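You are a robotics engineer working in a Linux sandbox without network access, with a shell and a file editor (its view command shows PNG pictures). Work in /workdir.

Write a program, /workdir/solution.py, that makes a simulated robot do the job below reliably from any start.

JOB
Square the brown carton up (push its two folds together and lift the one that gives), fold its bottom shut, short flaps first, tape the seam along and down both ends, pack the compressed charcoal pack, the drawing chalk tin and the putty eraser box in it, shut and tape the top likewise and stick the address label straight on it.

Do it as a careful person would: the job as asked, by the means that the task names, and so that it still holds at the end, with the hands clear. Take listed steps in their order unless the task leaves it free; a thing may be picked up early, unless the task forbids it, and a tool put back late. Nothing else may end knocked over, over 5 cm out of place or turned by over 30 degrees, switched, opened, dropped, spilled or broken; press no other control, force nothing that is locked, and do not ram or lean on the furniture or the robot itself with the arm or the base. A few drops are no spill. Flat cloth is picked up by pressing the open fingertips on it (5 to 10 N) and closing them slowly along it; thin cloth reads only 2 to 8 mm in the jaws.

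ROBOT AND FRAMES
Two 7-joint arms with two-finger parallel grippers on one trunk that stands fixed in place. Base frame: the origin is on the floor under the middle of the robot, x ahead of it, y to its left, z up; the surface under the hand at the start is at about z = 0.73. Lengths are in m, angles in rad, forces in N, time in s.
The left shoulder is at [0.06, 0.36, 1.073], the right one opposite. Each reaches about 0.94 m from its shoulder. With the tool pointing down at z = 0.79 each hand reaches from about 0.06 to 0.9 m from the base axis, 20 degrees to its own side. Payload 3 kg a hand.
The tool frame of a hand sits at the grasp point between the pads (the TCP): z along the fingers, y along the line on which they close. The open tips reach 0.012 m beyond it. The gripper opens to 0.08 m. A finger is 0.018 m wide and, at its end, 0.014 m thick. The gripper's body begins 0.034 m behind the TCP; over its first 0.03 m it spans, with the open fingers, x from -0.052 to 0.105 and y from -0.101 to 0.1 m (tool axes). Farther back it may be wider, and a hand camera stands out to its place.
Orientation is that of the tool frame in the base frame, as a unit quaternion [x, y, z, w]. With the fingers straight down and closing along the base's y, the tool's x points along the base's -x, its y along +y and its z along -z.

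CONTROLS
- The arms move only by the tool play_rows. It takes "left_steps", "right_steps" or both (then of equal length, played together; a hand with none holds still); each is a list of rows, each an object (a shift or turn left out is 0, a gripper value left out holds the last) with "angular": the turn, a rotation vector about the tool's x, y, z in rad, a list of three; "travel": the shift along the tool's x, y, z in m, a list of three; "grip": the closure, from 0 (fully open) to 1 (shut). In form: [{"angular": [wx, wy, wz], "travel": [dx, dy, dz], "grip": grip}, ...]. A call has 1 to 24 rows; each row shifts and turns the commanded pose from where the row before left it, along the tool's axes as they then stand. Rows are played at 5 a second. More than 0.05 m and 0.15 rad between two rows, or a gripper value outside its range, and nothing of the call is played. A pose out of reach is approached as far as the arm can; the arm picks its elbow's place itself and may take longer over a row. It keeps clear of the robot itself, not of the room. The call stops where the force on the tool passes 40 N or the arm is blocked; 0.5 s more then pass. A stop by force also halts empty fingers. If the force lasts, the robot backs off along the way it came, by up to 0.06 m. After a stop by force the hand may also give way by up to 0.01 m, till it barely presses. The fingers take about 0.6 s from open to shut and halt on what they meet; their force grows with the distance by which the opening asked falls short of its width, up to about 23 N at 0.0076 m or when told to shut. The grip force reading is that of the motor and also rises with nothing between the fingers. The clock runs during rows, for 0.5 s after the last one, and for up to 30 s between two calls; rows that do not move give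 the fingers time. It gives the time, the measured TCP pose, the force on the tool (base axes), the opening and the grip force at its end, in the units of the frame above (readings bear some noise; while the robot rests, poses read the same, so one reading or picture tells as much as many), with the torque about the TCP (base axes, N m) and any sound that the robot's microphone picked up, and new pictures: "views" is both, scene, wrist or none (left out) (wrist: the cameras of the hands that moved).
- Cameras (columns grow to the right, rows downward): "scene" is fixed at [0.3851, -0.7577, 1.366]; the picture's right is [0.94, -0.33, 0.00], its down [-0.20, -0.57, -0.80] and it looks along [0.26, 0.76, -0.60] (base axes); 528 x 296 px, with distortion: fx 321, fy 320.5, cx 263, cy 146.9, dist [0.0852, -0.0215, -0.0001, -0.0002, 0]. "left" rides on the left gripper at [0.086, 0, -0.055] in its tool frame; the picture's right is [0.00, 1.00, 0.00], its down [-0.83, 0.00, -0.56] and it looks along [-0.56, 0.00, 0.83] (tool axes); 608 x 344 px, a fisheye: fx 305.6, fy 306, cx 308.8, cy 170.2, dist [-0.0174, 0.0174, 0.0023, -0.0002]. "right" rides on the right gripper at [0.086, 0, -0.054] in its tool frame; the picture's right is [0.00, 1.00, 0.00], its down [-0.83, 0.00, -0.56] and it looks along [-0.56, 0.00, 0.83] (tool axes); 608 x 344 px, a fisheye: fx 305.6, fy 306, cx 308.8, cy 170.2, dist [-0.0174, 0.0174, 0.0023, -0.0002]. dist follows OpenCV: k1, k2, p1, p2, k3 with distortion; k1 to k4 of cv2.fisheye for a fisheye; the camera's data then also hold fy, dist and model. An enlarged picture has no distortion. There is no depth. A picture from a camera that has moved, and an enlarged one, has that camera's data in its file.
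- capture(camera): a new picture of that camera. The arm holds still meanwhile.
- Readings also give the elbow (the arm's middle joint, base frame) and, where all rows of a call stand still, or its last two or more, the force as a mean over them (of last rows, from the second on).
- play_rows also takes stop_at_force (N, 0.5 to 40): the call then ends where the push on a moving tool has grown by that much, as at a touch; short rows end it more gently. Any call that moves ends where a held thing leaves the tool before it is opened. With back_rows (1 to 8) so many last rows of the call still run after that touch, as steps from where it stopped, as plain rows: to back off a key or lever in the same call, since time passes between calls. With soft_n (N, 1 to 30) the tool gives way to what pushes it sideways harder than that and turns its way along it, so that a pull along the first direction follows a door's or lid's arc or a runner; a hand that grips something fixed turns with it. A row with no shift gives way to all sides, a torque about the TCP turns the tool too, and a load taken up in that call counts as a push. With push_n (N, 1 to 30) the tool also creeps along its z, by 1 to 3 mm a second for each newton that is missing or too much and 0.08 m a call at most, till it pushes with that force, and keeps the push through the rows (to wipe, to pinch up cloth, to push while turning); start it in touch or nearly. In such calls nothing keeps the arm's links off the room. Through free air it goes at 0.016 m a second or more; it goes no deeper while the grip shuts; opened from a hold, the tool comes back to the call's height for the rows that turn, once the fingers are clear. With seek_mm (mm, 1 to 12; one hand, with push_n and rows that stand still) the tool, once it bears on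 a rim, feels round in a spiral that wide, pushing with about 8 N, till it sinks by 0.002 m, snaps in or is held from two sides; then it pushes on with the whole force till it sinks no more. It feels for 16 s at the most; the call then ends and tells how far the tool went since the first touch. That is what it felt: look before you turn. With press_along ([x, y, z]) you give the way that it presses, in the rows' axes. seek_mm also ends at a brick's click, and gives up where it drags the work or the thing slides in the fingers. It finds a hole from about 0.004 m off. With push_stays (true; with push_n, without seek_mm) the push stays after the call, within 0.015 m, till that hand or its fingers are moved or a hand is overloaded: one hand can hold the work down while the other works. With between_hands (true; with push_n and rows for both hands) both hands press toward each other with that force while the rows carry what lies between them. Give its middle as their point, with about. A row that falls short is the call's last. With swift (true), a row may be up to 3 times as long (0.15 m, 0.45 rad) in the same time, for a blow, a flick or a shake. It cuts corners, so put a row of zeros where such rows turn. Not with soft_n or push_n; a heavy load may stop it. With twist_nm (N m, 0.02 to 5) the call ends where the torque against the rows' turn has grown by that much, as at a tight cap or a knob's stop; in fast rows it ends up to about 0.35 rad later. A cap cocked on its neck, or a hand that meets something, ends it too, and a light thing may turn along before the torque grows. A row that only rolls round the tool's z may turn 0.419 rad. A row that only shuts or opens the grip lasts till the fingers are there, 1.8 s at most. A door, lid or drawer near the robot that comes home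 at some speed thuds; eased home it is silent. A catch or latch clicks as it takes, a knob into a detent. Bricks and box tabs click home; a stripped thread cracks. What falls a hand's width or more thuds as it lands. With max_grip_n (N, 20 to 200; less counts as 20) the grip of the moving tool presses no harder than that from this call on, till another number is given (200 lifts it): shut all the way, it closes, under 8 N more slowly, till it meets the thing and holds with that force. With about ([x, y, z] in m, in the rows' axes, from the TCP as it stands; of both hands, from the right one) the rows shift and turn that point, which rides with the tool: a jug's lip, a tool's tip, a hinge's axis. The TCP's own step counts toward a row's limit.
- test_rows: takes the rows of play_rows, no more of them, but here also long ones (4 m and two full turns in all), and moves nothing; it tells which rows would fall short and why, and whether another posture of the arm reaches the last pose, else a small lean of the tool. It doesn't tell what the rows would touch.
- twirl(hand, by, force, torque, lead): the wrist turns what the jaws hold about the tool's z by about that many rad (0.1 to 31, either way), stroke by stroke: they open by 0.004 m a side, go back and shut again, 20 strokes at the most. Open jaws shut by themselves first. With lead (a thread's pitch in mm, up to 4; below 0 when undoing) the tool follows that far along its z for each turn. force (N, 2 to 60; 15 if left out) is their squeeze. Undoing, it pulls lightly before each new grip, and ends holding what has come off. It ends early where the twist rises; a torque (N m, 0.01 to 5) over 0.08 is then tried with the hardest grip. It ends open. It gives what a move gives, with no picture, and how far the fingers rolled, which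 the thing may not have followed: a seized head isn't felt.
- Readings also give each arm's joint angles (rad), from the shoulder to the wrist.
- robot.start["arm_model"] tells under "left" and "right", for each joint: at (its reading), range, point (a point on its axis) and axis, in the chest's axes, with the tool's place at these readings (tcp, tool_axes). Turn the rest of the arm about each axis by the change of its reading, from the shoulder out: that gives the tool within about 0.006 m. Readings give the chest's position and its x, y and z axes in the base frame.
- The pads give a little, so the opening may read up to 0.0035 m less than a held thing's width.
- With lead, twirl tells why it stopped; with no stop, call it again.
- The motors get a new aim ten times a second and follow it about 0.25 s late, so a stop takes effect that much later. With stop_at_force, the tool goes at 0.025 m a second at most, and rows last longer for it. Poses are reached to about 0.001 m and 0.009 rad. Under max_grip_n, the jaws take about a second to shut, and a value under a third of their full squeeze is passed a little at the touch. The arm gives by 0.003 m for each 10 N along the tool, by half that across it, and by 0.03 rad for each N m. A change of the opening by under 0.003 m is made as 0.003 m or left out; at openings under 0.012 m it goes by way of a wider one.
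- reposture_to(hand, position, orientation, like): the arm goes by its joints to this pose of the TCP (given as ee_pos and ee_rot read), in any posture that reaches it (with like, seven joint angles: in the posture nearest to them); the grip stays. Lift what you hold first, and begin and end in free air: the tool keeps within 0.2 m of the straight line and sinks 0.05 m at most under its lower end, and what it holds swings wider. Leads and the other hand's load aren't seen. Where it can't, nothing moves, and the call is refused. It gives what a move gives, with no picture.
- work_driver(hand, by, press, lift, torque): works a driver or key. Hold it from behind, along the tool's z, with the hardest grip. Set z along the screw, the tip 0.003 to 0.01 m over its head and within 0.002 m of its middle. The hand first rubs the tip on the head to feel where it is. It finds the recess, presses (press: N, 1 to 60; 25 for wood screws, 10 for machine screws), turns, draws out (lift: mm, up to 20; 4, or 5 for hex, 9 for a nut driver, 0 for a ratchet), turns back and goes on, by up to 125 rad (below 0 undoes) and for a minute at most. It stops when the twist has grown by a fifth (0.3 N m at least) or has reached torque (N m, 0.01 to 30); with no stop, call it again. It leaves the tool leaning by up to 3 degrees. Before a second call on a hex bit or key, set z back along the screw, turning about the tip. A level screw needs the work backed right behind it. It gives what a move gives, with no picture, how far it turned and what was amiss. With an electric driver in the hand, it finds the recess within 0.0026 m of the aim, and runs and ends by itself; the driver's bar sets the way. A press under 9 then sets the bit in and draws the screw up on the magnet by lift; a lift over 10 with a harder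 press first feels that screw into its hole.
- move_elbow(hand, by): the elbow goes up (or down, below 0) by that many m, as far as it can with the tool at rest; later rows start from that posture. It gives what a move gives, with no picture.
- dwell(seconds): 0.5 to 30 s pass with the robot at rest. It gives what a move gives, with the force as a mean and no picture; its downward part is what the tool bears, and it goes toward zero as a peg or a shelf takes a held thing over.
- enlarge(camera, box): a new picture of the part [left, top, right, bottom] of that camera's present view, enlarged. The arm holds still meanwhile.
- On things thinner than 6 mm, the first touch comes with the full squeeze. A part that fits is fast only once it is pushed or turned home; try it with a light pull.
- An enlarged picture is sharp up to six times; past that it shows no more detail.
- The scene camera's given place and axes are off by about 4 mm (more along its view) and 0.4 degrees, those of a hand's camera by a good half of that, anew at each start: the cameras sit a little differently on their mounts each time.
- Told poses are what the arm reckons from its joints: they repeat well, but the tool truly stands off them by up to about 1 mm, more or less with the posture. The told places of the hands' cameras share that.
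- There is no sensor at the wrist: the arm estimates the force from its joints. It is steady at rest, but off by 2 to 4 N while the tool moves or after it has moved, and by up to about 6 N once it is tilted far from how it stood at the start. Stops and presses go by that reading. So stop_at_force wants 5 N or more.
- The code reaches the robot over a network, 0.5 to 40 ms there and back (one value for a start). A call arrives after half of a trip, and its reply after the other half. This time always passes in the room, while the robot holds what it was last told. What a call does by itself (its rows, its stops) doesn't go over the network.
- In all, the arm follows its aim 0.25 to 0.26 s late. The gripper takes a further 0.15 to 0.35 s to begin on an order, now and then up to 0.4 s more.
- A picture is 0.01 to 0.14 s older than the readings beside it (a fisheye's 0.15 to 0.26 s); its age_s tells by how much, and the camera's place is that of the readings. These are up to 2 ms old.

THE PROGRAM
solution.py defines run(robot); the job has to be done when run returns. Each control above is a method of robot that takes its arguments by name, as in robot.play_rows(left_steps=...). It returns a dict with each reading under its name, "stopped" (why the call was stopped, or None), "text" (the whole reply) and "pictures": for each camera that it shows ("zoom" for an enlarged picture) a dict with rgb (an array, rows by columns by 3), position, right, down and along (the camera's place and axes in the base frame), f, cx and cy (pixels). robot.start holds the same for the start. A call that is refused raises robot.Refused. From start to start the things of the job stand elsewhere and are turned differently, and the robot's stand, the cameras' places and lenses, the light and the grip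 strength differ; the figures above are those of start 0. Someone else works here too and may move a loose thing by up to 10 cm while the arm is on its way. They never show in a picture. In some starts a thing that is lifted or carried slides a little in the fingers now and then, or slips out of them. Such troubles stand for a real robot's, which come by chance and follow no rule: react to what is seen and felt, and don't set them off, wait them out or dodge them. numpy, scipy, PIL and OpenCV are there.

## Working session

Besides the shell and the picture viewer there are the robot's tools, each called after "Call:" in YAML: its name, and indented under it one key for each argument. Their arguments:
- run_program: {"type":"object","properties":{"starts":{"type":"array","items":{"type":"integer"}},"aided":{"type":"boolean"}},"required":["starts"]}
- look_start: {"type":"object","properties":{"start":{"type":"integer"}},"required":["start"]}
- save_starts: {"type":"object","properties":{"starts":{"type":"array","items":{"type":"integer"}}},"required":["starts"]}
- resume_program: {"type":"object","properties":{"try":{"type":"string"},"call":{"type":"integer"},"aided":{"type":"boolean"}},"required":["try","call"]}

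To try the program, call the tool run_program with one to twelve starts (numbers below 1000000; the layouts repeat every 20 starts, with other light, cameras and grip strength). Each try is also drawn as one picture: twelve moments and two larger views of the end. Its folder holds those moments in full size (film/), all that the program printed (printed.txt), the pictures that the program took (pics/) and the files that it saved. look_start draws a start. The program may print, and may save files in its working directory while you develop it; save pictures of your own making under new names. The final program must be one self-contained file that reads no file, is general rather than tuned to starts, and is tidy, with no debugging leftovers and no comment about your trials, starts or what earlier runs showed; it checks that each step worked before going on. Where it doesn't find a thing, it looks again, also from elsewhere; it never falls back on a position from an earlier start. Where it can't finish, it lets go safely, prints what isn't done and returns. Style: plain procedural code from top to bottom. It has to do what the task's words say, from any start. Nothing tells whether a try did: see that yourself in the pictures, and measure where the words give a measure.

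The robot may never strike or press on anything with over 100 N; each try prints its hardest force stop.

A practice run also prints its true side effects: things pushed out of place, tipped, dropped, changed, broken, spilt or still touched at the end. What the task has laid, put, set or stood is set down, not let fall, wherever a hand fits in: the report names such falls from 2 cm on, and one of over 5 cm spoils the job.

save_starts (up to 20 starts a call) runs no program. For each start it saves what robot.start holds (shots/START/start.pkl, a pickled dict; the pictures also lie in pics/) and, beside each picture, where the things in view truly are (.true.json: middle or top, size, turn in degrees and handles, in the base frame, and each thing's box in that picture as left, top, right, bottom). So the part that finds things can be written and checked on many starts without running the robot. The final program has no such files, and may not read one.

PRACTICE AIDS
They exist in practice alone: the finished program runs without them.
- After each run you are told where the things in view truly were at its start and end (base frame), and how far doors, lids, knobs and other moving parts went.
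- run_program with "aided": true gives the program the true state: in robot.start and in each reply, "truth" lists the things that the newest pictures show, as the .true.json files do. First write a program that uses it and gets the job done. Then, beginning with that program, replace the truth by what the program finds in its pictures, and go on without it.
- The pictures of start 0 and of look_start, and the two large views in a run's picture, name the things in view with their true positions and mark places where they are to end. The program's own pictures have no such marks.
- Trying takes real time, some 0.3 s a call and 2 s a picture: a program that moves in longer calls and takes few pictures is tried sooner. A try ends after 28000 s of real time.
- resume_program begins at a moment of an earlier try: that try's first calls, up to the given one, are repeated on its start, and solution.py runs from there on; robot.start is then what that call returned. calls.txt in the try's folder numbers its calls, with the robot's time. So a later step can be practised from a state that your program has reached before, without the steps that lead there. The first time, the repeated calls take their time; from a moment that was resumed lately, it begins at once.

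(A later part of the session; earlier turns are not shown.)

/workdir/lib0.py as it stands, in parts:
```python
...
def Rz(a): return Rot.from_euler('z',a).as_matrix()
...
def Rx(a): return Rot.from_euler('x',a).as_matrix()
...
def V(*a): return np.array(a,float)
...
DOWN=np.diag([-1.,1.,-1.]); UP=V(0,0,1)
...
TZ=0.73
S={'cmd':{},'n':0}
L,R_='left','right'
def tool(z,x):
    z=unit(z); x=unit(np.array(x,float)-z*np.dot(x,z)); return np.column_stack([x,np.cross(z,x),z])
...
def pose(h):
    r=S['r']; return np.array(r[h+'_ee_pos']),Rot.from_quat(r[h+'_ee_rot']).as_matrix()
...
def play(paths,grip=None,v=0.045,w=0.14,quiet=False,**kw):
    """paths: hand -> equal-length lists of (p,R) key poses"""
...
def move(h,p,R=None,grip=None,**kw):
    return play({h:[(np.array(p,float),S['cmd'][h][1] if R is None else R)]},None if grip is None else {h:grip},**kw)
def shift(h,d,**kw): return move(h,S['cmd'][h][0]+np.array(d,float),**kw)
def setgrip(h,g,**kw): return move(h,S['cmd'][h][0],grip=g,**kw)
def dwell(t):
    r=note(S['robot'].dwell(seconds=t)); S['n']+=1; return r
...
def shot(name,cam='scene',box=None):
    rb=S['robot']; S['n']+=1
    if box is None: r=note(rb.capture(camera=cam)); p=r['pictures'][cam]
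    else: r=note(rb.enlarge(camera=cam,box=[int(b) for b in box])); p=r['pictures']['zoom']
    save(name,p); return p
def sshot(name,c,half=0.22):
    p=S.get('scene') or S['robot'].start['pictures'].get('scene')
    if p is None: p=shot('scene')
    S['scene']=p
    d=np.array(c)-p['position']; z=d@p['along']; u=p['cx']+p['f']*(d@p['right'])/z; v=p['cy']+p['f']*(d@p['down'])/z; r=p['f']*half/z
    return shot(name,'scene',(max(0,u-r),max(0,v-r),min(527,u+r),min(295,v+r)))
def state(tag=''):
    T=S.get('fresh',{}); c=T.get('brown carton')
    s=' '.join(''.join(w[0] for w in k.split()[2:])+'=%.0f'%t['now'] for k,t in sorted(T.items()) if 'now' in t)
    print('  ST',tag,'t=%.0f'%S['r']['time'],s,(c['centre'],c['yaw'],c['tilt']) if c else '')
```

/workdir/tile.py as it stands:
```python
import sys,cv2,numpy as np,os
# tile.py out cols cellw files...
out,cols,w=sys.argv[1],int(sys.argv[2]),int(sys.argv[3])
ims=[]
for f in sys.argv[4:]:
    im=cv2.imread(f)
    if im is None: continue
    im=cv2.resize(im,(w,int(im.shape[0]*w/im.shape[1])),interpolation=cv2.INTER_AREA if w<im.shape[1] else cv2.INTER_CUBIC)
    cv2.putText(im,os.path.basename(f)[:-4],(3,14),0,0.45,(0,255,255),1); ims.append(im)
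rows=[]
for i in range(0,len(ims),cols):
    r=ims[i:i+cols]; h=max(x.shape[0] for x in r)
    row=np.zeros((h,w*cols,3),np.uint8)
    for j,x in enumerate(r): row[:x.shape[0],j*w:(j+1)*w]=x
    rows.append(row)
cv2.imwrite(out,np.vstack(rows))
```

Call:
resume_program:
  try: "008_start14"
  call: 15
  aided: true

```text
start 14: the program ran to its end; ended at 95 s after 23 calls; force stops 0; side effects: parcel right is still touched; picture: runs/009_start14/film.png
truly, at the start (base frame, m): brown carton middle [0.643, -0.105, 0.732], turned -90.0 degrees; compressed charcoal pack middle [0.626, 0.267, 0.76], turned -90.0 degrees; brown carton inside top [0.603, -0.105, 0.813], turned -90.0 degrees; drawing chalk tin middle [0.536, 0.282, 0.759], turned -90.0 degrees; putty eraser box middle [0.546, 0.167, 0.765], turned 0.0 degrees; address label middle [0.76, 0.14, 0.805], turned -90.0 degrees; order board middle [0.581, 0.237, 0.746], turned -90.0 degrees; brown carton front bottom flap middle [0.557, -0.105, 0.732], turned to 0.0 degrees (shut 90.0, open 0.0); brown carton left bottom flap middle [0.561, -0.075, 0.738], turned to 0.0 degrees (shut 90.0, open 0.0); brown carton left wall middle [0.643, -0.075, 0.738], turned to 2.0 degrees (shut 90.0, open 0.0); brown carton back bottom flap middle [0.557, -0.265, 0.741], turned to 0.0 degrees (shut 90.0, open 0.0); brown carton back wall middle [0.643, -0.265, 0.741], turned to 178.0 degrees (shut 90.0, open 0.0); brown carton right bottom flap middle [0.561, -0.295, 0.735], turned to -0.0 degrees (shut 90.0, open 0.0); brown carton right wall middle [0.643, -0.295, 0.735], turned to 2.0 degrees (shut 90.0, open 0.0); brown carton left top flap middle [0.725, -0.075, 0.738], turned to 0.0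 degrees (shut 90.0, open 0.0); brown carton front top flap middle [0.729, -0.105, 0.732], turned to 0.0 degrees (shut 90.0, open 0.0)
truly, at the end (base frame, m): brown carton middle [0.719, -0.031, 0.732], turned -92.0 degrees; compressed charcoal pack middle [0.626, 0.267, 0.76], turned -90.0 degrees; brown carton inside top [0.68, -0.03, 0.813], turned -92.0 degrees; drawing chalk tin middle [0.536, 0.282, 0.759], turned -90.0 degrees; putty eraser box middle [0.546, 0.167, 0.765], turned 0.0 degrees; address label middle [0.759, 0.141, 0.805], turned -91.0 degrees; brown carton right bottom flap middle [0.633, -0.176, 0.804], turned to -0.6 degrees (shut 90.0, open 0.0); brown carton right wall middle [0.715, -0.178, 0.805], turned to 64.0 degrees (shut 90.0, open 0.0); brown carton left bottom flap middle [0.639, 0.047, 0.806], turned to 1.2 degrees (shut 90.0, open 0.0); brown carton back bottom flap middle [0.631, -0.099, 0.878], turned to 1.6 degrees (shut 90.0, open 0.0); brown carton back wall middle [0.718, -0.101, 0.879], turned to 116.0 degrees (shut 90.0, open 0.0); brown carton front bottom flap middle [0.633, -0.029, 0.732], turned to 0.2 degrees (shut 90.0, open 0.0); brown carton right top flap middle [0.798, -0.18, 0.805], turned to 0.0 degrees (shut 90.0, open 0.0); brown carton back top flap middle [0.804, -0.103, 0.879], turned to 0.0 degrees (shut 90.0, open 0.0); brown carton left wall middle [0.722, 0.046, 0.806], turned to 64.0 degrees (shut 90.0, open 0.0); order board middle [0.581, 0.237, 0.746], turned -90.0 degrees
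truly, parts that move: brown carton front bottom flap turns from 90 (shut) to 0 (open) degrees: 0 at the start, 0 to 0.2 on the way, 0.2 at the end; brown carton left bottom flap turns from 90 (shut) to 0 (open) degrees: 0 at the start, 0 to 1.2 on the way, 1.2 at the end; brown carton left wall turns from 90 (shut) to 0 (open) degrees: 2 at the start, 2 to 94.2 on the way, 64 at the end; brown carton back bottom flap turns from 90 (shut) to 0 (open) degrees: 0 at the start, 0 to 4 on the way, 1.6 at the end; brown carton back wall turns from 90 (shut) to 0 (open) degrees: 178 at the start, 85.8 to 178 on the way, 116 at the end; brown carton right bottom flap turns from 90 (shut) to 0 (open) degrees: -0 at the start, -0.6 to -0 on the way, -0.6 at the end; brown carton right wall turns from 90 (shut) to 0 (open) degrees: 2 at the start, 2 to 94.2 on the way, 64 at the end; brown carton left top flap turns from 90 (shut) to 0 (open) degrees: 0 at the start, 0 to 1 on the way, 1 at the end
  ST  t=19 bbf=0 btf=0 bw=86 fbf=0 ftf=0 ltf=0 lw=94 rbf=-0 rtf=0 rw=94 ([0.642, -0.108, 0.732], -90.0, 0)
None
#2 l [0.42   0.0999 1.0003] err [ 0.  -0.1  0.3] 0.006 F [0.3, -0.6, 0.9] op 0.0
#3 l [0.487  0.0398 0.8694] err [-1.1 -0.2 -0.7] 0.004 F [0.5, -0.7, 1.5] op 0.0
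[-0.63, 1.262, 1.307, 2.567, -2.658, 1.679, 2.072]
#4 l [0.5187 0.0303 0.8202] err [0.6 0.3 0.1] 0.004 F [1.7, -1.0, 1.1] op 0.0
  ST  t=28 bbf=0 btf=0 bw=117 fbf=0 lbf=1 ltf=1 lw=63 rbf=-0 rtf=0 rw=63 ([0.651, -0.026, 0.732], -93.0, 0)
  ST in 30 t=30 bbf=0 btf=0 bw=117 fbf=0 lbf=1 ltf=1 lw=63 rbf=-0 rtf=0 rw=63 ([0.651, -0.025, 0.732], -93.0, 0)
  ST out t=32 bbf=0 btf=0 bw=117 fbf=0 lbf=1 ltf=1 lw=63 rbf=-0 rtf=0 rw=63 ([0.651, -0.025, 0.732], -93.0, 0)
  ST in 60 t=35 bbf=2 btf=0 bw=117 fbf=0 lbf=1 ltf=1 lw=63 rbf=-0 rtf=0 rw=63 ([0.657, -0.026, 0.732], -93.0, 0)
  ST out t=38 bbf=2 btf=0 bw=117 fbf=0 lbf=1 ltf=1 lw=63 rbf=-0 rtf=0 rw=63 ([0.657, -0.026, 0.732], -93.0, 0)
  ST in 90 t=42 bbf=4 btf=0 bw=116 fbf=0 ftf=0 lbf=1 lw=64 rbf=-0 rtf=0 rw=64 ([0.689, -0.029, 0.732], -91.0, 0)
  ST out t=47 bbf=2 btf=0 bw=116 fbf=0 lbf=1 lw=64 rbf=-0 rtf=0 rw=64 ([0.689, -0.03, 0.732], -91.0, 0)
  ST in 90 t=52 bbf=2 btf=0 bw=116 fbf=0 ftf=0 lbf=1 lw=64 rbf=-0 rtf=0 rw=64 ([0.691, -0.03, 0.732], -91.0, 0)
  ST held t=67 bbf=2 btf=0 bw=116 fbf=0 ftf=0 lbf=1 lw=64 rbf=-0 rtf=0 rw=64 ([0.691, -0.03, 0.732], -91.0, 0)
  ST out t=72 bbf=2 btf=0 bw=116 fbf=0 lbf=1 lw=64 rbf=-0 rtf=0 rw=64 ([0.69, -0.03, 0.732], -91.0, 0)
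  ST in 110 t=77 bbf=1 btf=0 bw=116 fbf=0 ftf=1 lbf=1 lw=64 rbf=-1 rtf=0 rw=64 ([0.71, -0.031, 0.732], -92.0, 0)
  ST out t=82 bbf=1 btf=0 bw=116 fbf=0 lbf=1 lw=64 rbf=-1 rtf=0 rw=64 ([0.71, -0.031, 0.732], -92.0, 0)
  ST in 125 t=89 bbf=2 btf=0 bw=116 fbf=0 ftf=1 lbf=1 lw=64 rbf=-1 rtf=0 rw=64 ([0.72, -0.031, 0.732], -91.0, 0)
  ST out t=95 bbf=2 btf=0 bw=116 fbf=0 lbf=1 lw=64 rbf=-1 rtf=0 rw=64 ([0.719, -0.031, 0.732], -92.0, 0)
  ST  t=95 bbf=2 btf=0 bw=116 fbf=0 lbf=1 lw=64 rbf=-1 rtf=0 rw=64 ([0.719, -0.031, 0.732], -92.0, 0)
```

```bash
cd /workdir/runs/009_start14; ls film; python3 ../../tile.py ../../v/t.png 3 520 s.png b0.png b90.png film/02* film/03* film/04*
```

```text
00_0s.png
01_11s.png
02_18s.png
03_26s.png
04_35s.png
05_42s.png
06_52s.png
07_67s.png
08_82s.png
09_89s.png
10_94s.png
11_95s.png
```

View /workdir/v/t.png

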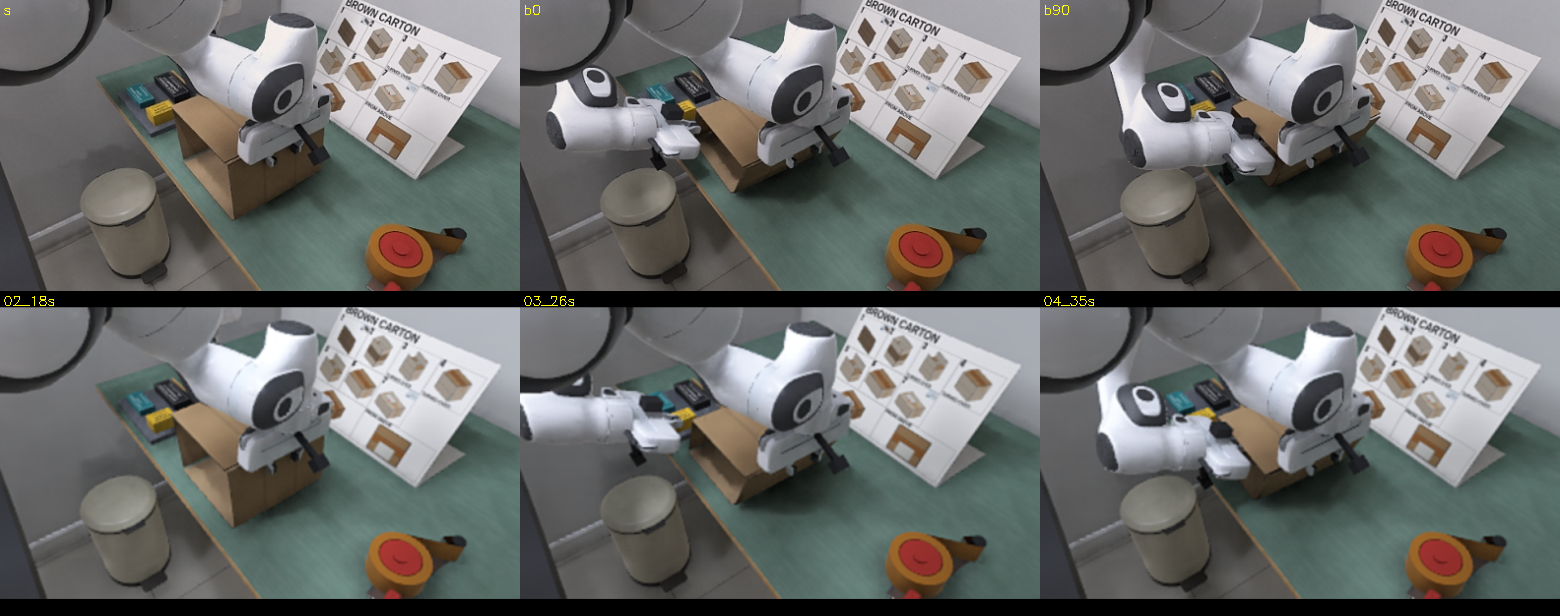

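```bash
cd /workdir; cat > cam.py <<'EOF'
import numpy as np, cv2, pickle
def project(p,X):
    X=np.asarray(X,float); d=X-np.asarray(p['position'])
    x,y,z=d@np.asarray(p['right']),d@np.asarray(p['down']),d@np.asarray(p['along'])
    k=p.get('dist'); m=p.get('model')
    if m=='fisheye':
        r=np.hypot(x,y)+1e-12; t=np.arctan2(r,z); t2=t*t
        s=t*(1+t2*(k[0]+t2*(k[1]+t2*(k[2]+t2*k[3]))))/r; a,b=x*s,y*s
    else:
        a,b=x/z,y/z
        if k is not None:
            r2=a*a+b*b; s=1+r2*(k[0]+r2*(k[1]+r2*k[4])); a,b=a*s+2*k[2]*a*b+k[3]*(r2+2*a*a),b*s+k[2]*(r2+2*b*b)+2*k[3]*a*b
    return np.stack([p['cx']+p['f']*a,p['cy']+p.get('fy',p['f'])*b],-1)
def rays(p,uv):
    uv=np.asarray(uv,float); a=(uv[...,0]-p['cx'])/p['f']; b=(uv[...,1]-p['cy'])/p.get('fy',p['f']); k=p.get('dist')
    if p.get('model')=='fisheye':
        r=np.hypot(a,b)+1e-12; t=r.copy()
        for _ in range(8): t2=t*t; t=r/(1+t2*(k[0]+t2*(k[1]+t2*(k[2]+t2*k[3]))))
        x,y,z=a/r*np.sin(t),b/r*np.sin(t),np.cos(t)
    else:
        x,y=a,b
        if k is not None:
            for _ in range(10): r2=x*x+y*y; s=1+r2*(k[0]+r2*(k[1]+r2*k[4])); x,y=a/s,b/s
        z=np.ones_like(x)
    d=x[...,None]*np.asarray(p['right'])+y[...,None]*np.asarray(p['down'])+z[...,None]*np.asarray(p['along'])
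    return d/np.linalg.norm(d,axis=-1,keepdims=True)
def plane_view(p,O,u,v,ur,vr,res):
    U,Vv=np.meshgrid(np.arange(ur[0],ur[1],res),np.arange(vr[1],vr[0],-res))
    X=np.asarray(O)+U[...,None]*np.asarray(u)+Vv[...,None]*np.asarray(v)
    uv=project(p,X).astype(np.float32)
    return cv2.remap(np.ascontiguousarray(np.asarray(p['rgb'])[:,:,::-1]),uv[...,0],uv[...,1],cv2.INTER_CUBIC)
def grid(im,ur,vr,res,step=0.02):
    im=im.copy()
    for a in np.arange(np.ceil(ur[0]/step)*step,ur[1],step):
        x=int(round((a-ur[0])/res)); im[::4,min(x,im.shape[1]-1)]=(255,255,0); cv2.putText(im,'%d'%round(a*1000),(x+2,12),0,0.4,(0,255,255),1)
    for a in np.arange(np.ceil(vr[0]/step)*step,vr[1],step):
        y=int(round((vr[1]-a)/res)); im[min(y,im.shape[0]-1),::4]=(255,255,0); cv2.putText(im,'%d'%round(a*1000),(2,y-2),0,0.4,(0,255,255),1)
    return im
def load(f): return pickle.load(open(f,'rb'))
def tri(obs):
    A=np.zeros((3,3)); b=np.zeros(3)
    for p,uv in obs:
        d=rays(p,np.array(uv,float)); M=np.eye(3)-np.outer(d,d); A+=M; b+=M@np.asarray(p['position'])
    return np.linalg.solve(A,b)
EOF
python3 - <<'EOF'
from cam import *
d='runs/003_start0/'
P={n:load(d+n+'.pkl') for n in ['g0','gz0','gz1','gz2','gz3','gz4','gz5','g2','g3']}
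k=608/520
def px(n,x,y,ox,oy): return (P[n],((x-ox)*k,(y-oy)*k))
a=np.radians(3); ex=np.array([np.cos(a),np.sin(a),0]); ey=np.array([-np.sin(a),np.cos(a),0]); O=np.array([0.661,-0.513,0.73])
def G(X): return np.round([(X-O)@ex*1000,(X-O)@ey*1000,(X[2]-0.73)*1000],1)
print('knob',G(tri([px('gz0',271,646,0,294),px('gz1',725,448,520,294),px('gz2',1193,657,1040,294),px('gz3',367,1446,0,1108),px('gz4',754,1477,520,1108)])))
print('roller',G(tri([px('gz1',590,744,520,294),px('gz2',1380,764,1040,294),px('gz3',42,1375,0,1108),px('gz4',662,1586,520,1108)])))
print('blade tip',G(tri([px('gz1',654,713,520,294),px('gz2',1378,734,1040,294),px('gz3',104,1418,0,1108)])))
print('blade root',G(tri([px('gz1',626,696,520,294),px('gz2',1355,741,1040,294)])))
print('blade low',G(tri([px('gz1',678,666,520,294),px('gz2',1369,654,1040,294)])))
ur=(-0.17,0.17); vr=(-0.08,0.08); res=0.00025
ims=[]
for n,z in (('g0',0.044),('gz1',0.053)):
    ims.append(grid(plane_view(P[n],O+[0,0,z],ex,ey,ur,vr,res),ur,vr,res))
cv2.imwrite('v/t.png',np.vstack(ims))
EOF
```

```text
knob [35.4 13.6 59.6]
roller [142.  -46.4  56.4]
blade tip [130.3 -21.   56.3]
blade root [122.8 -30.5  56.5]
blade low [129.8 -19.6   8. ]
```

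View /workdir/v/t.png

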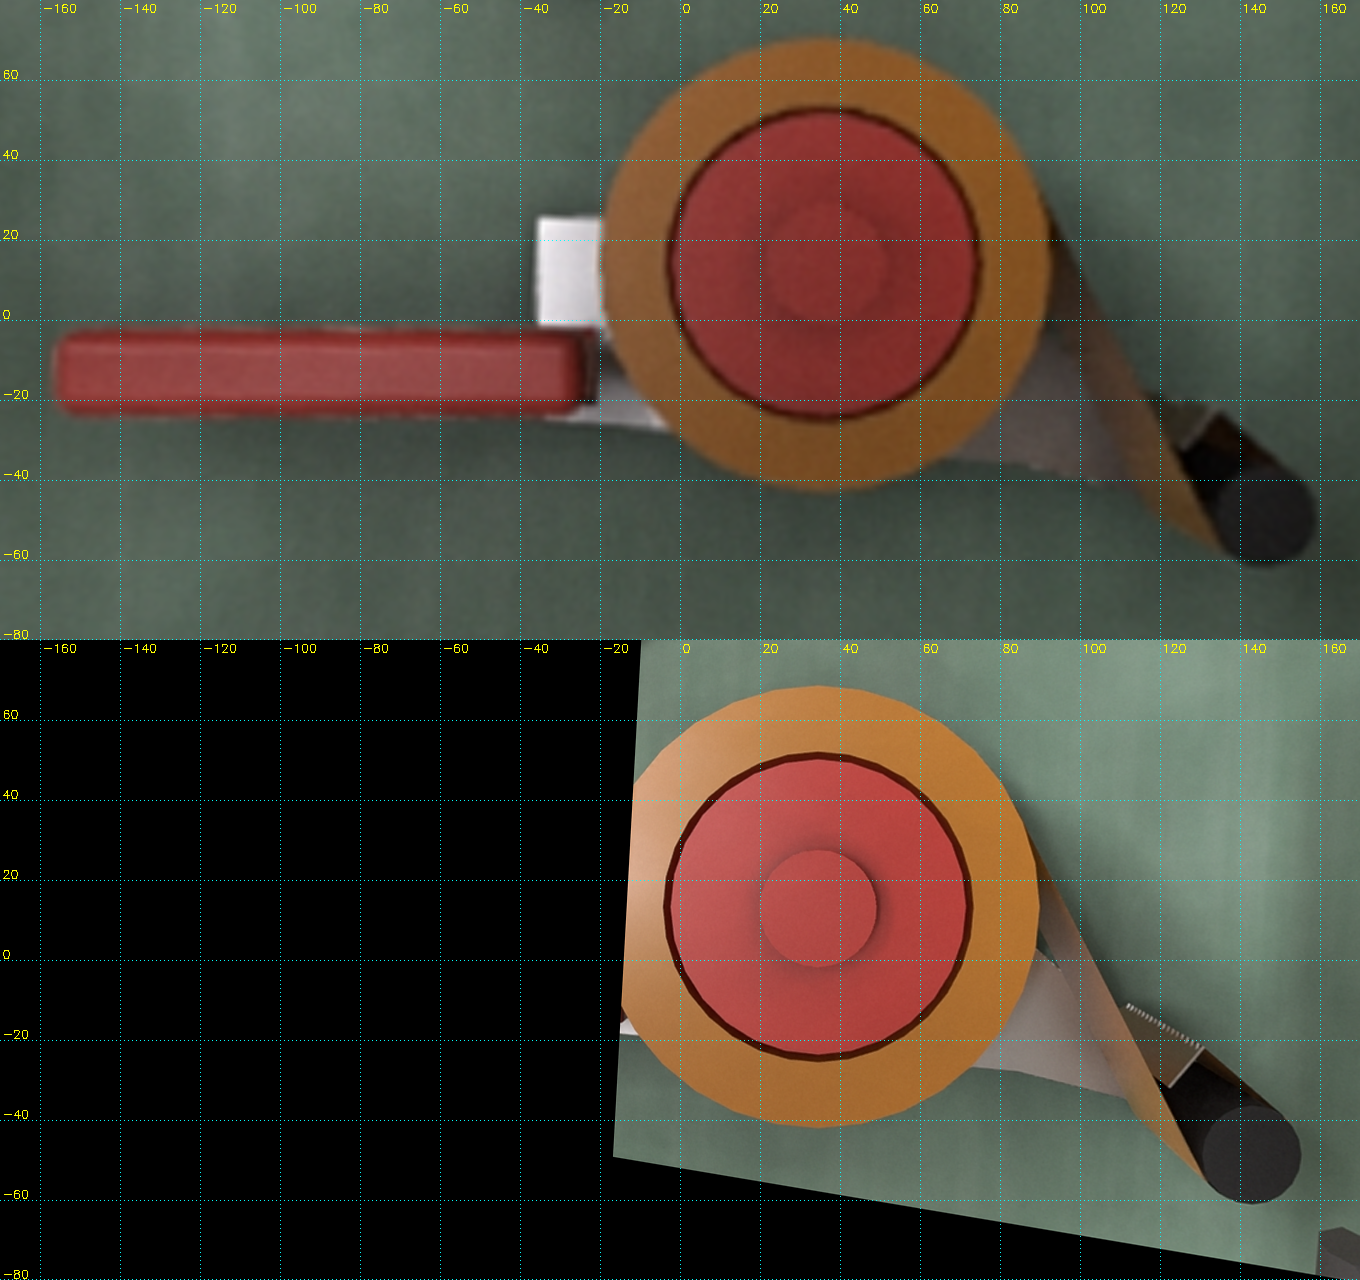

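```bash
cd /workdir; cat >> lib0.py <<'EOF'
ROLLER=V(0.142,-0.047,0.032)
def gun_hand(roller,u,beta,grasp):
    """tool pose that puts the roller's middle at roller, handle leaning beta toward u"""
    x=-UP*np.cos(beta)-u*np.sin(beta); y=-u*np.cos(beta)+UP*np.sin(beta); G=np.column_stack([x,y,np.cross(x,y)])
    return roller+G@(grasp[0]-ROLLER), G@grasp[1]
def gun_truth(h=R_):
    g=S['fresh'].get('red tape gun')
    if g:
        p,R=pose(h); print('  gun in hand',(R.T@(V(*g['centre'])-p)*1000).round(0),(R.T@(V(*g['handles'][0])-p)*1000).round(0),g['centre'],g['yaw'],g['tilt'])
def fm(h): print('   F',S['r'][h+'_contact_force'],'M',S['r'][h+'_moment'],'op',S['r'][h+'_opening'],S['r'][h+'_grasp_force'],'q',S['r'][h+'_joint angles'])
EOF
cat > e1.py <<'EOF'
def job():
    G0=V(0.674,-0.496,TZ); GR=Rz(10*D)
    grasp=(V(-0.042,-0.0125,0.028),DOWN)
    p=G0+GR@grasp[0]; R=GR@grasp[1]
    move(R_,p+0.15*UP,R,grip=0.45,quiet=True); shot('p','right')
    move(R_,p,R,v=0.03); dwell(0.5); fm(R_)
    setgrip(R_,1); dwell(0.5); fm(R_); shot('p0','right'); gun_truth()
    shift(R_,0.1*UP,v=0.01); dwell(1); fm(R_); shot('p1','right'); gun_truth()
    u=V(-1,0,0)
    move(R_,(0.6,-0.45,1.0),Rx(90*D)@DOWN); dwell(0.5); fm(R_); shot('p2','right'); gun_truth()
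    play({L:[(V(0.643,-0.05,0.85),tool(-UP,V(0,1,0))),(V(0.643,-0.05,0.751),tool(-UP,V(0,1,0)))]},quiet=True)
    move(R_,*gun_hand(V(0.70,-0.30,0.80),u,0,grasp)); dwell(0.5); fm(R_); shot('p3','right'); gun_truth(); shot('s3')
EOF
cat lib0.py e1.py > solution.py
```

```text
(no output)
```

Call:
run_program:
  starts: [14]
  aided: true

```text
start 14: the program ran to its end; ended at 24 s after 18 calls; force stops 0; side effects: parcel left is still touched; parcel left bottom is still touched; parcel left top is still touched; parcel gun is still touched; picture: runs/010_start14/film.png
truly, at the start (base frame, m): brown carton middle [0.643, -0.105, 0.732], turned -90.0 degrees; compressed charcoal pack middle [0.626, 0.267, 0.76], turned -90.0 degrees; brown carton inside top [0.603, -0.105, 0.813], turned -90.0 degrees; drawing chalk tin middle [0.536, 0.282, 0.759], turned -90.0 degrees; putty eraser box middle [0.546, 0.167, 0.765], turned 0.0 degrees; address label middle [0.76, 0.14, 0.805], turned -90.0 degrees; order board middle [0.581, 0.237, 0.746], turned -90.0 degrees; brown carton front bottom flap middle [0.557, -0.105, 0.732], turned to 0.0 degrees (shut 90.0, open 0.0); brown carton left bottom flap middle [0.561, -0.075, 0.738], turned to 0.0 degrees (shut 90.0, open 0.0); brown carton left wall middle [0.643, -0.075, 0.738], turned to 2.0 degrees (shut 90.0, open 0.0); brown carton back bottom flap middle [0.557, -0.265, 0.741], turned to 0.0 degrees (shut 90.0, open 0.0); brown carton back wall middle [0.643, -0.265, 0.741], turned to 178.0 degrees (shut 90.0, open 0.0); brown carton right bottom flap middle [0.561, -0.295, 0.735], turned to -0.0 degrees (shut 90.0, open 0.0); brown carton right wall middle [0.643, -0.295,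 0.735], turned to 2.0 degrees (shut 90.0, open 0.0); brown carton left top flap middle [0.725, -0.075, 0.738], turned to 0.0 degrees (shut 90.0, open 0.0); brown carton front top flap middle [0.729, -0.105, 0.732], turned to 0.0 degrees (shut 90.0, open 0.0)
truly, at the end (base frame, m): brown carton middle [0.644, -0.105, 0.732], turned -90.0 degrees; compressed charcoal pack middle [0.626, 0.267, 0.76], turned -90.0 degrees; brown carton inside top [0.604, -0.105, 0.813], turned -90.0 degrees; drawing chalk tin middle [0.536, 0.282, 0.759], turned -90.0 degrees; putty eraser box middle [0.546, 0.167, 0.765], turned 0.0 degrees; address label middle [0.76, 0.14, 0.805], turned -90.0 degrees; brown carton left wall middle [0.644, -0.075, 0.738], turned to 2.0 degrees (shut 90.0, open 0.0); red tape gun middle [0.751, -0.298, 0.941], turned 3.0 degrees; brown carton left bottom flap middle [0.561, -0.075, 0.738], turned to 0.0 degrees (shut 90.0, open 0.0); brown carton left top flap middle [0.726, -0.075, 0.738], turned to 0.1 degrees (shut 90.0, open 0.0); brown carton front bottom flap middle [0.557, -0.105, 0.732], turned to 0.1 degrees (shut 90.0, open 0.0); brown carton front top flap middle [0.73, -0.105, 0.732], turned to 0.2 degrees (shut 90.0, open 0.0); brown carton back wall middle [0.643, -0.265, 0.741], turned to 178.0 degrees (shut 90.0, open 0.0); brown carton back bottom flap middle [0.557, -0.265, 0.741], turned to 0.0 degrees (shut 90.0, open 0.0); brown carton back top flap middle [0.73, -0.265, 0.741], turned to 0.0 degrees (shut 90.0, open 0.0); label feeder middle [0.786, 0.14, 0.767], turned -90.0 degrees
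truly, parts that move: brown carton front bottom flap turns from 90 (shut) to 0 (open) degrees: 0 at the start, 0 to 0.1 on the way, 0.1 at the end; brown carton left bottom flap turns from 90 (shut) to 0 (open) degrees: 0 at the start, 0 to 0 on the way, 0 at the end; brown carton left wall turns from 90 (shut) to 0 (open) degrees: 2 at the start, 2 to 2 on the way, 2 at the end; brown carton back bottom flap turns from 90 (shut) to 0 (open) degrees: 0 at the start, 0 to 0 on the way, 0 at the end; brown carton back wall turns from 90 (shut) to 0 (open) degrees: 178 at the start, 178 to 178 on the way, 178 at the end; brown carton right bottom flap turns from 90 (shut) to 0 (open) degrees: -0 at the start, -0 to -0 on the way, -0 at the end; brown carton right wall turns from 90 (shut) to 0 (open) degrees: 2 at the start, 2 to 2 on the way, 2 at the end; brown carton left top flap turns from 90 (shut) to 0 (open) degrees: 0 at the start, 0 to 0.1 on the way, 0.1 at the end
#3 r [ 0.6339 -0.5158  0.7583] err [-0.9 -0.2  0.3] 0.003 F [-1.9, 2.4, 2.6] op 0.044
   F [-0.5, 3.5, 1.3] M [-0.46, -0.05, 0.21] op 0.044 0.0 q [-0.164, 0.668, -0.094, 2.007, 0.131, 0.469, -0.527]
#5 r [ 0.6338 -0.5159  0.7579] err [-1.  -0.3 -0.1] 0.003 F [1.3, 1.9, 0.4] op 0.022
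   F [-1.5, -0.8, 1.6] M [-0.04, 0.11, 0.3] op 0.022 34.7 q [-0.162, 0.668, -0.096, 2.007, 0.129, 0.471, -0.525]
  gun in hand [-43.  18.  -1.] [50.  1. -1.] [0.673, -0.491, 0.759] 10.0 0
#8 r [ 0.6337 -0.5158  0.8576] err [-1.1 -0.2 -0.4] 0.005 F [-0.9, 0.3, -3.5] op 0.022
   F [-1.1, 0.4, -3.1] M [-0.26, 0.21, 0.06] op 0.022 35.0 q [-0.143, 0.449, -0.124, 2.053, 0.091, 0.648, -0.501]
  gun in hand [-43.  18.  -1.] [50.  0. -1.] [0.673, -0.491, 0.859] 10.0 0
#11 r [ 0.5998 -0.4502  0.9998] err [-0.2 -0.2 -0.2] 0.008 F [-2.4, -1.3, -2.1] op 0.022
   F [-1.9, -1.2, -2.2] M [-0.28, 0.2, -0.12] op 0.022 34.9 q [-0.716, 0.6, 0.195, 1.798, 1.084, 1.873, -0.857]
  gun in hand [-43.  18.  -1.] [51.  0. -1.] [0.643, -0.451, 1.017] 0.0 90
#15 r [ 0.734  -0.2968  0.9834] err [-0.5 -0.8 -0.6] 0.004 F [-1.9, 1.3, -0.6] op 0.022
   F [-1.6, 1.3, -0.8] M [-0.48, -0.21, 0.13] op 0.022 35.2 q [-0.396, 0.81, 0.225, 1.501, 1.288, 1.648, 0.85]
  gun in hand [-43.  17.  -1.] [50. -0. -1.] [0.751, -0.298, 0.941] 2.0 90
```

```bash
cd /workdir; cat > e1.py <<'EOF'
def job():
    grasp=(V(-0.042,-0.0125,0.028),DOWN); u=V(-1,0,0)
    S['scene']=shot('s')
    shift(L,-0.003*UP)
    c=V(0.64,-0.30,0.77)
    move(R_,*gun_hand(V(0.73,-0.30,0.762),u,0,grasp)); dwell(0.5); fm(R_)
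    for z in (0.756,0.754,0.752):
        move(R_,*gun_hand(V(0.73,-0.30,z),u,0,grasp)); dwell(0.5); fm(R_)
    sshot('t0',c,0.14)
    r=move(R_,*gun_hand(V(0.70,-0.30,0.752),u,0,grasp),v=0.005); fm(R_); print(r['text'][-200:])
    r=move(R_,*gun_hand(V(0.62,-0.30,0.752),u,0,grasp),v=0.005); fm(R_); sshot('t1',c,0.14); gun_truth(); state()
    move(R_,*gun_hand(V(0.61,-0.30,0.78),u,0,grasp),v=0.005); fm(R_); sshot('t2',c,0.14)
    for b in (-20,-35,-50):
        r=move(R_,*gun_hand(V(0.61-0.0002*abs(b),-0.30,0.78),u,b*D,grasp),v=0.01); fm(R_); sshot('t%d'%-b,c,0.14)
    print([k for k in r if k not in ('text',)])
    move(R_,*gun_hand(V(0.56,-0.30,0.83),u,-50*D,grasp),v=0.005); fm(R_); sshot('t9',c,0.14); gun_truth(); state()
EOF
cat lib0.py e1.py > solution.py
```

```text
(no output)
```

Call:
resume_program:
  try: "010_start14"
  call: 18
  aided: true

```text
start 14: the program ran to its end; ended at 48 s after 24 calls; force stops 0; side effects: parcel left is still touched; parcel left bottom is still touched; parcel left top is still touched; parcel gun is still touched; picture: runs/011_start14/film.png
truly, at the start (base frame, m): brown carton middle [0.643, -0.105, 0.732], turned -90.0 degrees; compressed charcoal pack middle [0.626, 0.267, 0.76], turned -90.0 degrees; brown carton inside top [0.603, -0.105, 0.813], turned -90.0 degrees; drawing chalk tin middle [0.536, 0.282, 0.759], turned -90.0 degrees; putty eraser box middle [0.546, 0.167, 0.765], turned 0.0 degrees; address label middle [0.76, 0.14, 0.805], turned -90.0 degrees; order board middle [0.581, 0.237, 0.746], turned -90.0 degrees; brown carton front bottom flap middle [0.557, -0.105, 0.732], turned to 0.0 degrees (shut 90.0, open 0.0); brown carton left bottom flap middle [0.561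, -0.075, 0.738], turned to 0.0 degrees (shut 90.0, open 0.0); brown carton left wall middle [0.643, -0.075, 0.738], turned to 2.0 degrees (shut 90.0, open 0.0); brown carton back bottom flap middle [0.557, -0.265, 0.741], turned to 0.0 degrees (shut 90.0, open 0.0); brown carton back wall middle [0.643, -0.265, 0.741], turned to 178.0 degrees (shut 90.0, open 0.0); brown carton right bottom flap middle [0.561, -0.295, 0.735], turned to -0.0 degrees (shut 90.0, open 0.0); brown carton right wall middle [0.643, -0.295, 0.735], turned to 2.0 degrees (shut 90.0, open 0.0); brown carton left top flap middle [0.725, -0.075, 0.738], turned to 0.0 degrees (shut 90.0, open 0.0); brown carton front top flap middle [0.729, -0.105, 0.732], turned to 0.0 degrees (shut 90.0, open 0.0)
truly, at the end (base frame, m): brown carton middle [0.644, -0.105, 0.732], turned -90.0 degrees; compressed charcoal pack middle [0.626, 0.267, 0.76], turned -90.0 degrees; brown carton inside top [0.605, -0.105, 0.813], turned -90.0 degrees; drawing chalk tin middle [0.536, 0.282, 0.759], turned -90.0 degrees; putty eraser box middle [0.546, 0.167, 0.765], turned 0.0 degrees; address label middle [0.76, 0.14, 0.805], turned -90.0 degrees; brown carton left wall middle [0.644, -0.075, 0.738], turned to 2.0 degrees (shut 90.0, open 0.0); red tape gun middle [0.701, -0.297, 0.881], turned 180.0 degrees; brown carton left bottom flap middle [0.562, -0.075, 0.738], turned to 0.1 degrees (shut 90.0, open 0.0); brown carton left top flap middle [0.727, -0.075, 0.738], turned to 0.1 degrees (shut 90.0, open 0.0); brown carton front bottom flap middle [0.558, -0.105, 0.732], turned to 0.1 degrees (shut 90.0, open 0.0); brown carton front top flap middle [0.731, -0.106, 0.732], turned to 0.1 degrees (shut 90.0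, open 0.0); brown carton back top flap middle [0.73, -0.265, 0.741], turned to 0.4 degrees (shut 90.0, open 0.0); brown carton right top flap middle [0.726, -0.296, 0.735], turned to -0.0 degrees (shut 90.0, open 0.0); brown carton back wall middle [0.644, -0.265, 0.741], turned to 178.0 degrees (shut 90.0, open 0.0); brown carton right wall middle [0.644, -0.295, 0.735], turned to 2.0 degrees (shut 90.0, open 0.0)
truly, parts that move: brown carton front bottom flap turns from 90 (shut) to 0 (open) degrees: 0 at the start, 0 to 0.1 on the way, 0.1 at the end; brown carton left bottom flap turns from 90 (shut) to 0 (open) degrees: 0 at the start, 0 to 0.1 on the way, 0.1 at the end; brown carton left wall turns from 90 (shut) to 0 (open) degrees: 2 at the start, 2 to 2 on the way, 2 at the end; brown carton back bottom flap turns from 90 (shut) to 0 (open) degrees: 0 at the start, 0 to 0 on the way, 0 at the end; brown carton back wall turns from 90 (shut) to 0 (open) degrees: 178 at the start, 178 to 178 on the way, 178 at the end; brown carton right bottom flap turns from 90 (shut) to 0 (open) degrees: -0 at the start, -0 to -0 on the way, -0 at the end; brown carton right wall turns from 90 (shut) to 0 (open) degrees: 2 at the start, 2 to 2 on the way, 2 at the end; brown carton left top flap turns from 90 (shut) to 0 (open) degrees: 0 at the start, 0 to 0.1 on the way, 0.1 at the end
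3.3, -0.1, 5.3] op 0.022
   F [-3.4, -0.1, 5.1] M [-0.14, 0.13, -0.11] op 0.022 34.8 q [-0.367, 0.983, 0.222, 1.311, 1.274, 1.632, 0.874]
#12 r [ 0.7347 -0.2956  0.9394] err [0.2 0.4 3.4] 0.004 F [0.0, 0.6, 8.9] op 0.022
   F [0.0, 0.6, 8.9] M [-0.22, 0.14, 0.02] op 0.022 35.2 q [-0.389, 0.892, 0.222, 1.471, 1.276, 1.625, 0.803]
0.4561, 1.2092]
right joints allow a turn about the tool's z of: [1.222, -4.538]
chest position: [-0.0003, 0.0001, 1.0729]
chest axes: [[1.0, 0.0, 0.0003], [0.0, 1.0, -0.0001], [-0.0003, 0.0001, 1.0]]
#13 r [ 0.6548 -0.2947  0.9391] err [0.3 1.3 3.1] 0.003 F [-1.7, 1.8, 10.7] op 0.022
   F [-1.7, 1.8, 10.7] M [-0.22, 0.29, -0.18] op 0.022 35.7 q [-0.417, 0.689, 0.19, 1.819, 1.285, 1.634, 0.653]
  gun in hand [-43.  17.  -1.] [51.  0. -1.] [0.672, -0.296, 0.896] -150.0 90
  ST  t=38 btf=0 bw=178 fbf=0 ftf=0 lbf=0 ltf=0 lw=2 rtf=-0 rw=2 ([0.644, -0.105, 0.732], -90.0, 0)
#15 r [ 0.6443 -0.2952  0.9639] err [-0.2  0.8 -0.1] 0.006 F [-2.7, 0.8, -1.5] op 0.022
   F [-2.7, 0.8, -1.5] M [-0.35, 0.01, -0.18] op 0.022 35.2 q [-0.428, 0.611, 0.194, 1.878, 1.29, 1.644, 0.665]
#17 r [ 0.7003 -0.2953  0.9418] err [-1.1  0.7  0.7] 0.005 F [-2.9, 0.4, -2.1] op 0.022
   F [-2.9, 0.4, -2.1] M [-0.23, -0.09, -0.07] op 0.022 34.9 q [-0.386, 0.794, 0.185, 1.63, 1.297, 1.644, 1.079]
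#19 r [ 0.7361 -0.2954  0.911 ] err [-0.7  0.6  0.1] 0.008 F [-4.4, -0.3, -1.8] op 0.022
   F [-4.4, -0.3, -1.8] M [-0.42, -0.06, -0.17] op 0.022 34.6 q [-0.353, 0.949, 0.175, 1.435, 1.299, 1.641, 1.381]
#21 r [ 0.7621 -0.2957  0.8714] err [-1.   0.3 -0.4] 0.005 F [-3.7, 0.6, -1.7] op 0.022
   F [-3.7, 0.6, -1.7] M [-0.22, -0.17, -0.04] op 0.022 35.0 q [-0.325, 1.121, 0.164, 1.223, 1.295, 1.651, 1.679]
['stopped', 'time', 'left_ee_pos', 'left_ee_rot', 'left_contact_force', 'left_moment', 'left_opening', 'left_grasp_force', 'left_joint angles', 'left_elbow', 'right_ee_pos', 'right_ee_rot', 'right_contact_force', 'right_moment', 'right_opening', 'right_grasp_force', 'right_joint angles', 'right_elbow', "right joints allow a turn about the tool's z of", 'chest position', 'chest axes', 'truth', 'pictures']
#23 r [ 0.7225 -0.2961  0.9217] err [-0.6 -0.1 -0.1] 0.006 F [-1.6, -0.5, -3.4] op 0.022
   F [-1.6, -0.5, -3.4] M [0.01, -0.17, -0.05] op 0.022 35.2 q [-0.36, 0.89, 0.169, 1.511, 1.302, 1.646, 1.625]
  gun in hand [-43.  17.  -1.] [50.  0. -1.] [0.701, -0.297, 0.881] 180.0 90
  ST  t=48 btf=0 bw=178 fbf=0 ftf=0 lbf=0 ltf=0 lw=2 rtf=-0 rw=2 ([0.644, -0.105, 0.732], -90.0, 0)
```

```bash
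cd /workdir/runs/011_start14; head -12 printed.txt | cut -c1-150; python3 ../../tile.py ../../v/t.png 4 400 t0.png t1.png t2.png t20.png t35.png t50.png t9.png s.png
```

```text
#2 l [ 0.6426 -0.0504  0.7519] err [0.1 0.  2.8] 0.003 F [-2.9, 0.2, 9.8] op 0.08
#3 r [ 0.7641 -0.2955  0.946 ] err [-0.4  0.5  0. ] 0.004 F [-1.9, 0.1, -2.0] op 0.022
   F [-2.1, 0.3, -2.1] M [-0.11, 0.1, 0.14] op 0.022 35.0 q [-0.368, 0.967, 0.222, 1.321, 1.276, 1.632, 0.876]
#5 r [ 0.7639 -0.2956  0.9405] err [-0.6  0.4  0.5] 0.004 F [-3.8, 0.7, -0.6] op 0.022
   F [-4.0, 0.7, -0.8] M [-0.25, 0.05, -0.08] op 0.022 34.6 q [-0.367, 0.977, 0.222, 1.316, 1.274, 1.632, 0.871]
#7 r [ 0.7636 -0.2955  0.9392] err [-0.9  0.5  1.2] 0.006 F [-2.7, 1.9, 1.1] op 0.022
   F [-2.6, 1.8, 1.5] M [-0.26, 0.02, 0.06] op 0.022 34.9 q [-0.367, 0.979, 0.222, 1.316, 1.274, 1.632, 0.869]
#9 r [ 0.7645 -0.2958  0.9389] err [0.  0.2 2.9] 0.005 F [-3.3, -0.1, 5.3] op 0.022
   F [-3.4, -0.1, 5.1] M [-0.14, 0.13, -0.11] op 0.022 34.8 q [-0.367, 0.983, 0.222, 1.311, 1.274, 1.632, 0.874]
#12 r [ 0.7347 -0.2956  0.9394] err [0.2 0.4 3.4] 0.004 F [0.0, 0.6, 8.9] op 0.022
   F [0.0, 0.6, 8.9] M [-0.22, 0.14, 0.02] op 0.022 35.2 q [-0.389, 0.892, 0.222, 1.471, 1.276, 1.625, 0.803]
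0.4561, 1.2092]
```

View /workdir/v/t.png

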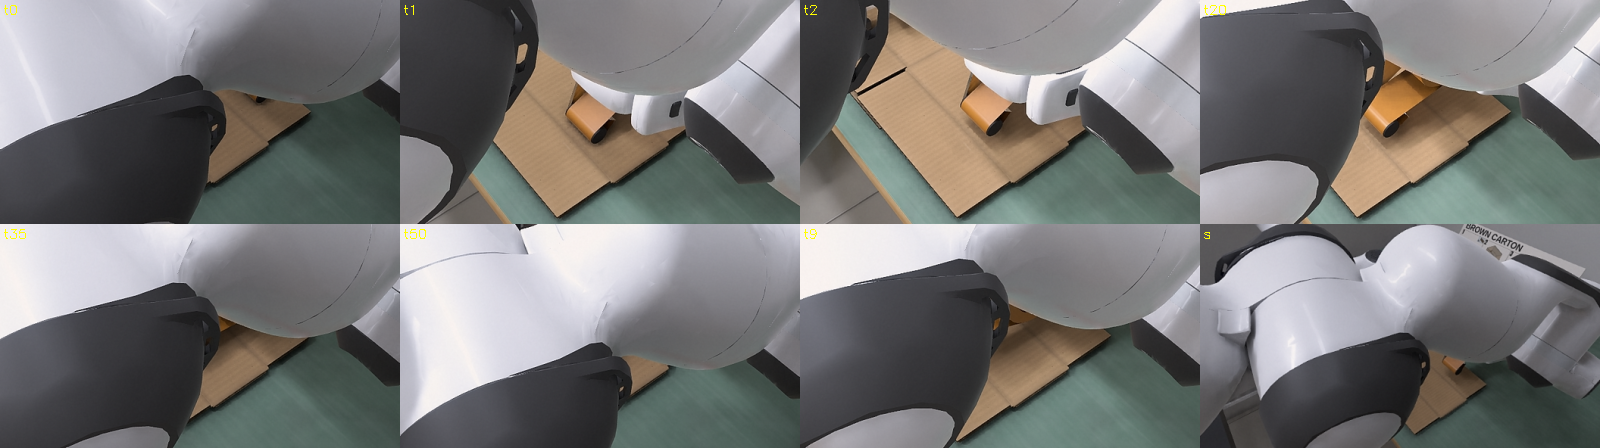

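```bash
cd /workdir; cat > e1.py <<'EOF'
def job():
    grasp=(V(-0.042,-0.0125,0.028),DOWN); u=V(-1,0,0)
    shift(L,-0.003*UP,quiet=True)
    box=(150,0,470,200)
    for k,(b,y) in enumerate(((-33,-0.30),(35,-0.24))):
        move(R_,*gun_hand(V(0.70,y,0.78),u,b*D,grasp),quiet=True)
        move(R_,*gun_hand(V(0.70,y,0.752),u,b*D,grasp),v=0.005); dwell(2)
        shot(f'a{k}','left',box)
        r=move(R_,*gun_hand(V(0.60,y,0.752),u,b*D,grasp),v=0.005); shot(f'b{k}','left',box)
        move(R_,*gun_hand(V(0.59,y,0.79),u,b*D,grasp),v=0.005); shot(f'c{k}','left',box)
    print(r['text'])
EOF
cat lib0.py e1.py > solution.py
```

```text
(no output)
```

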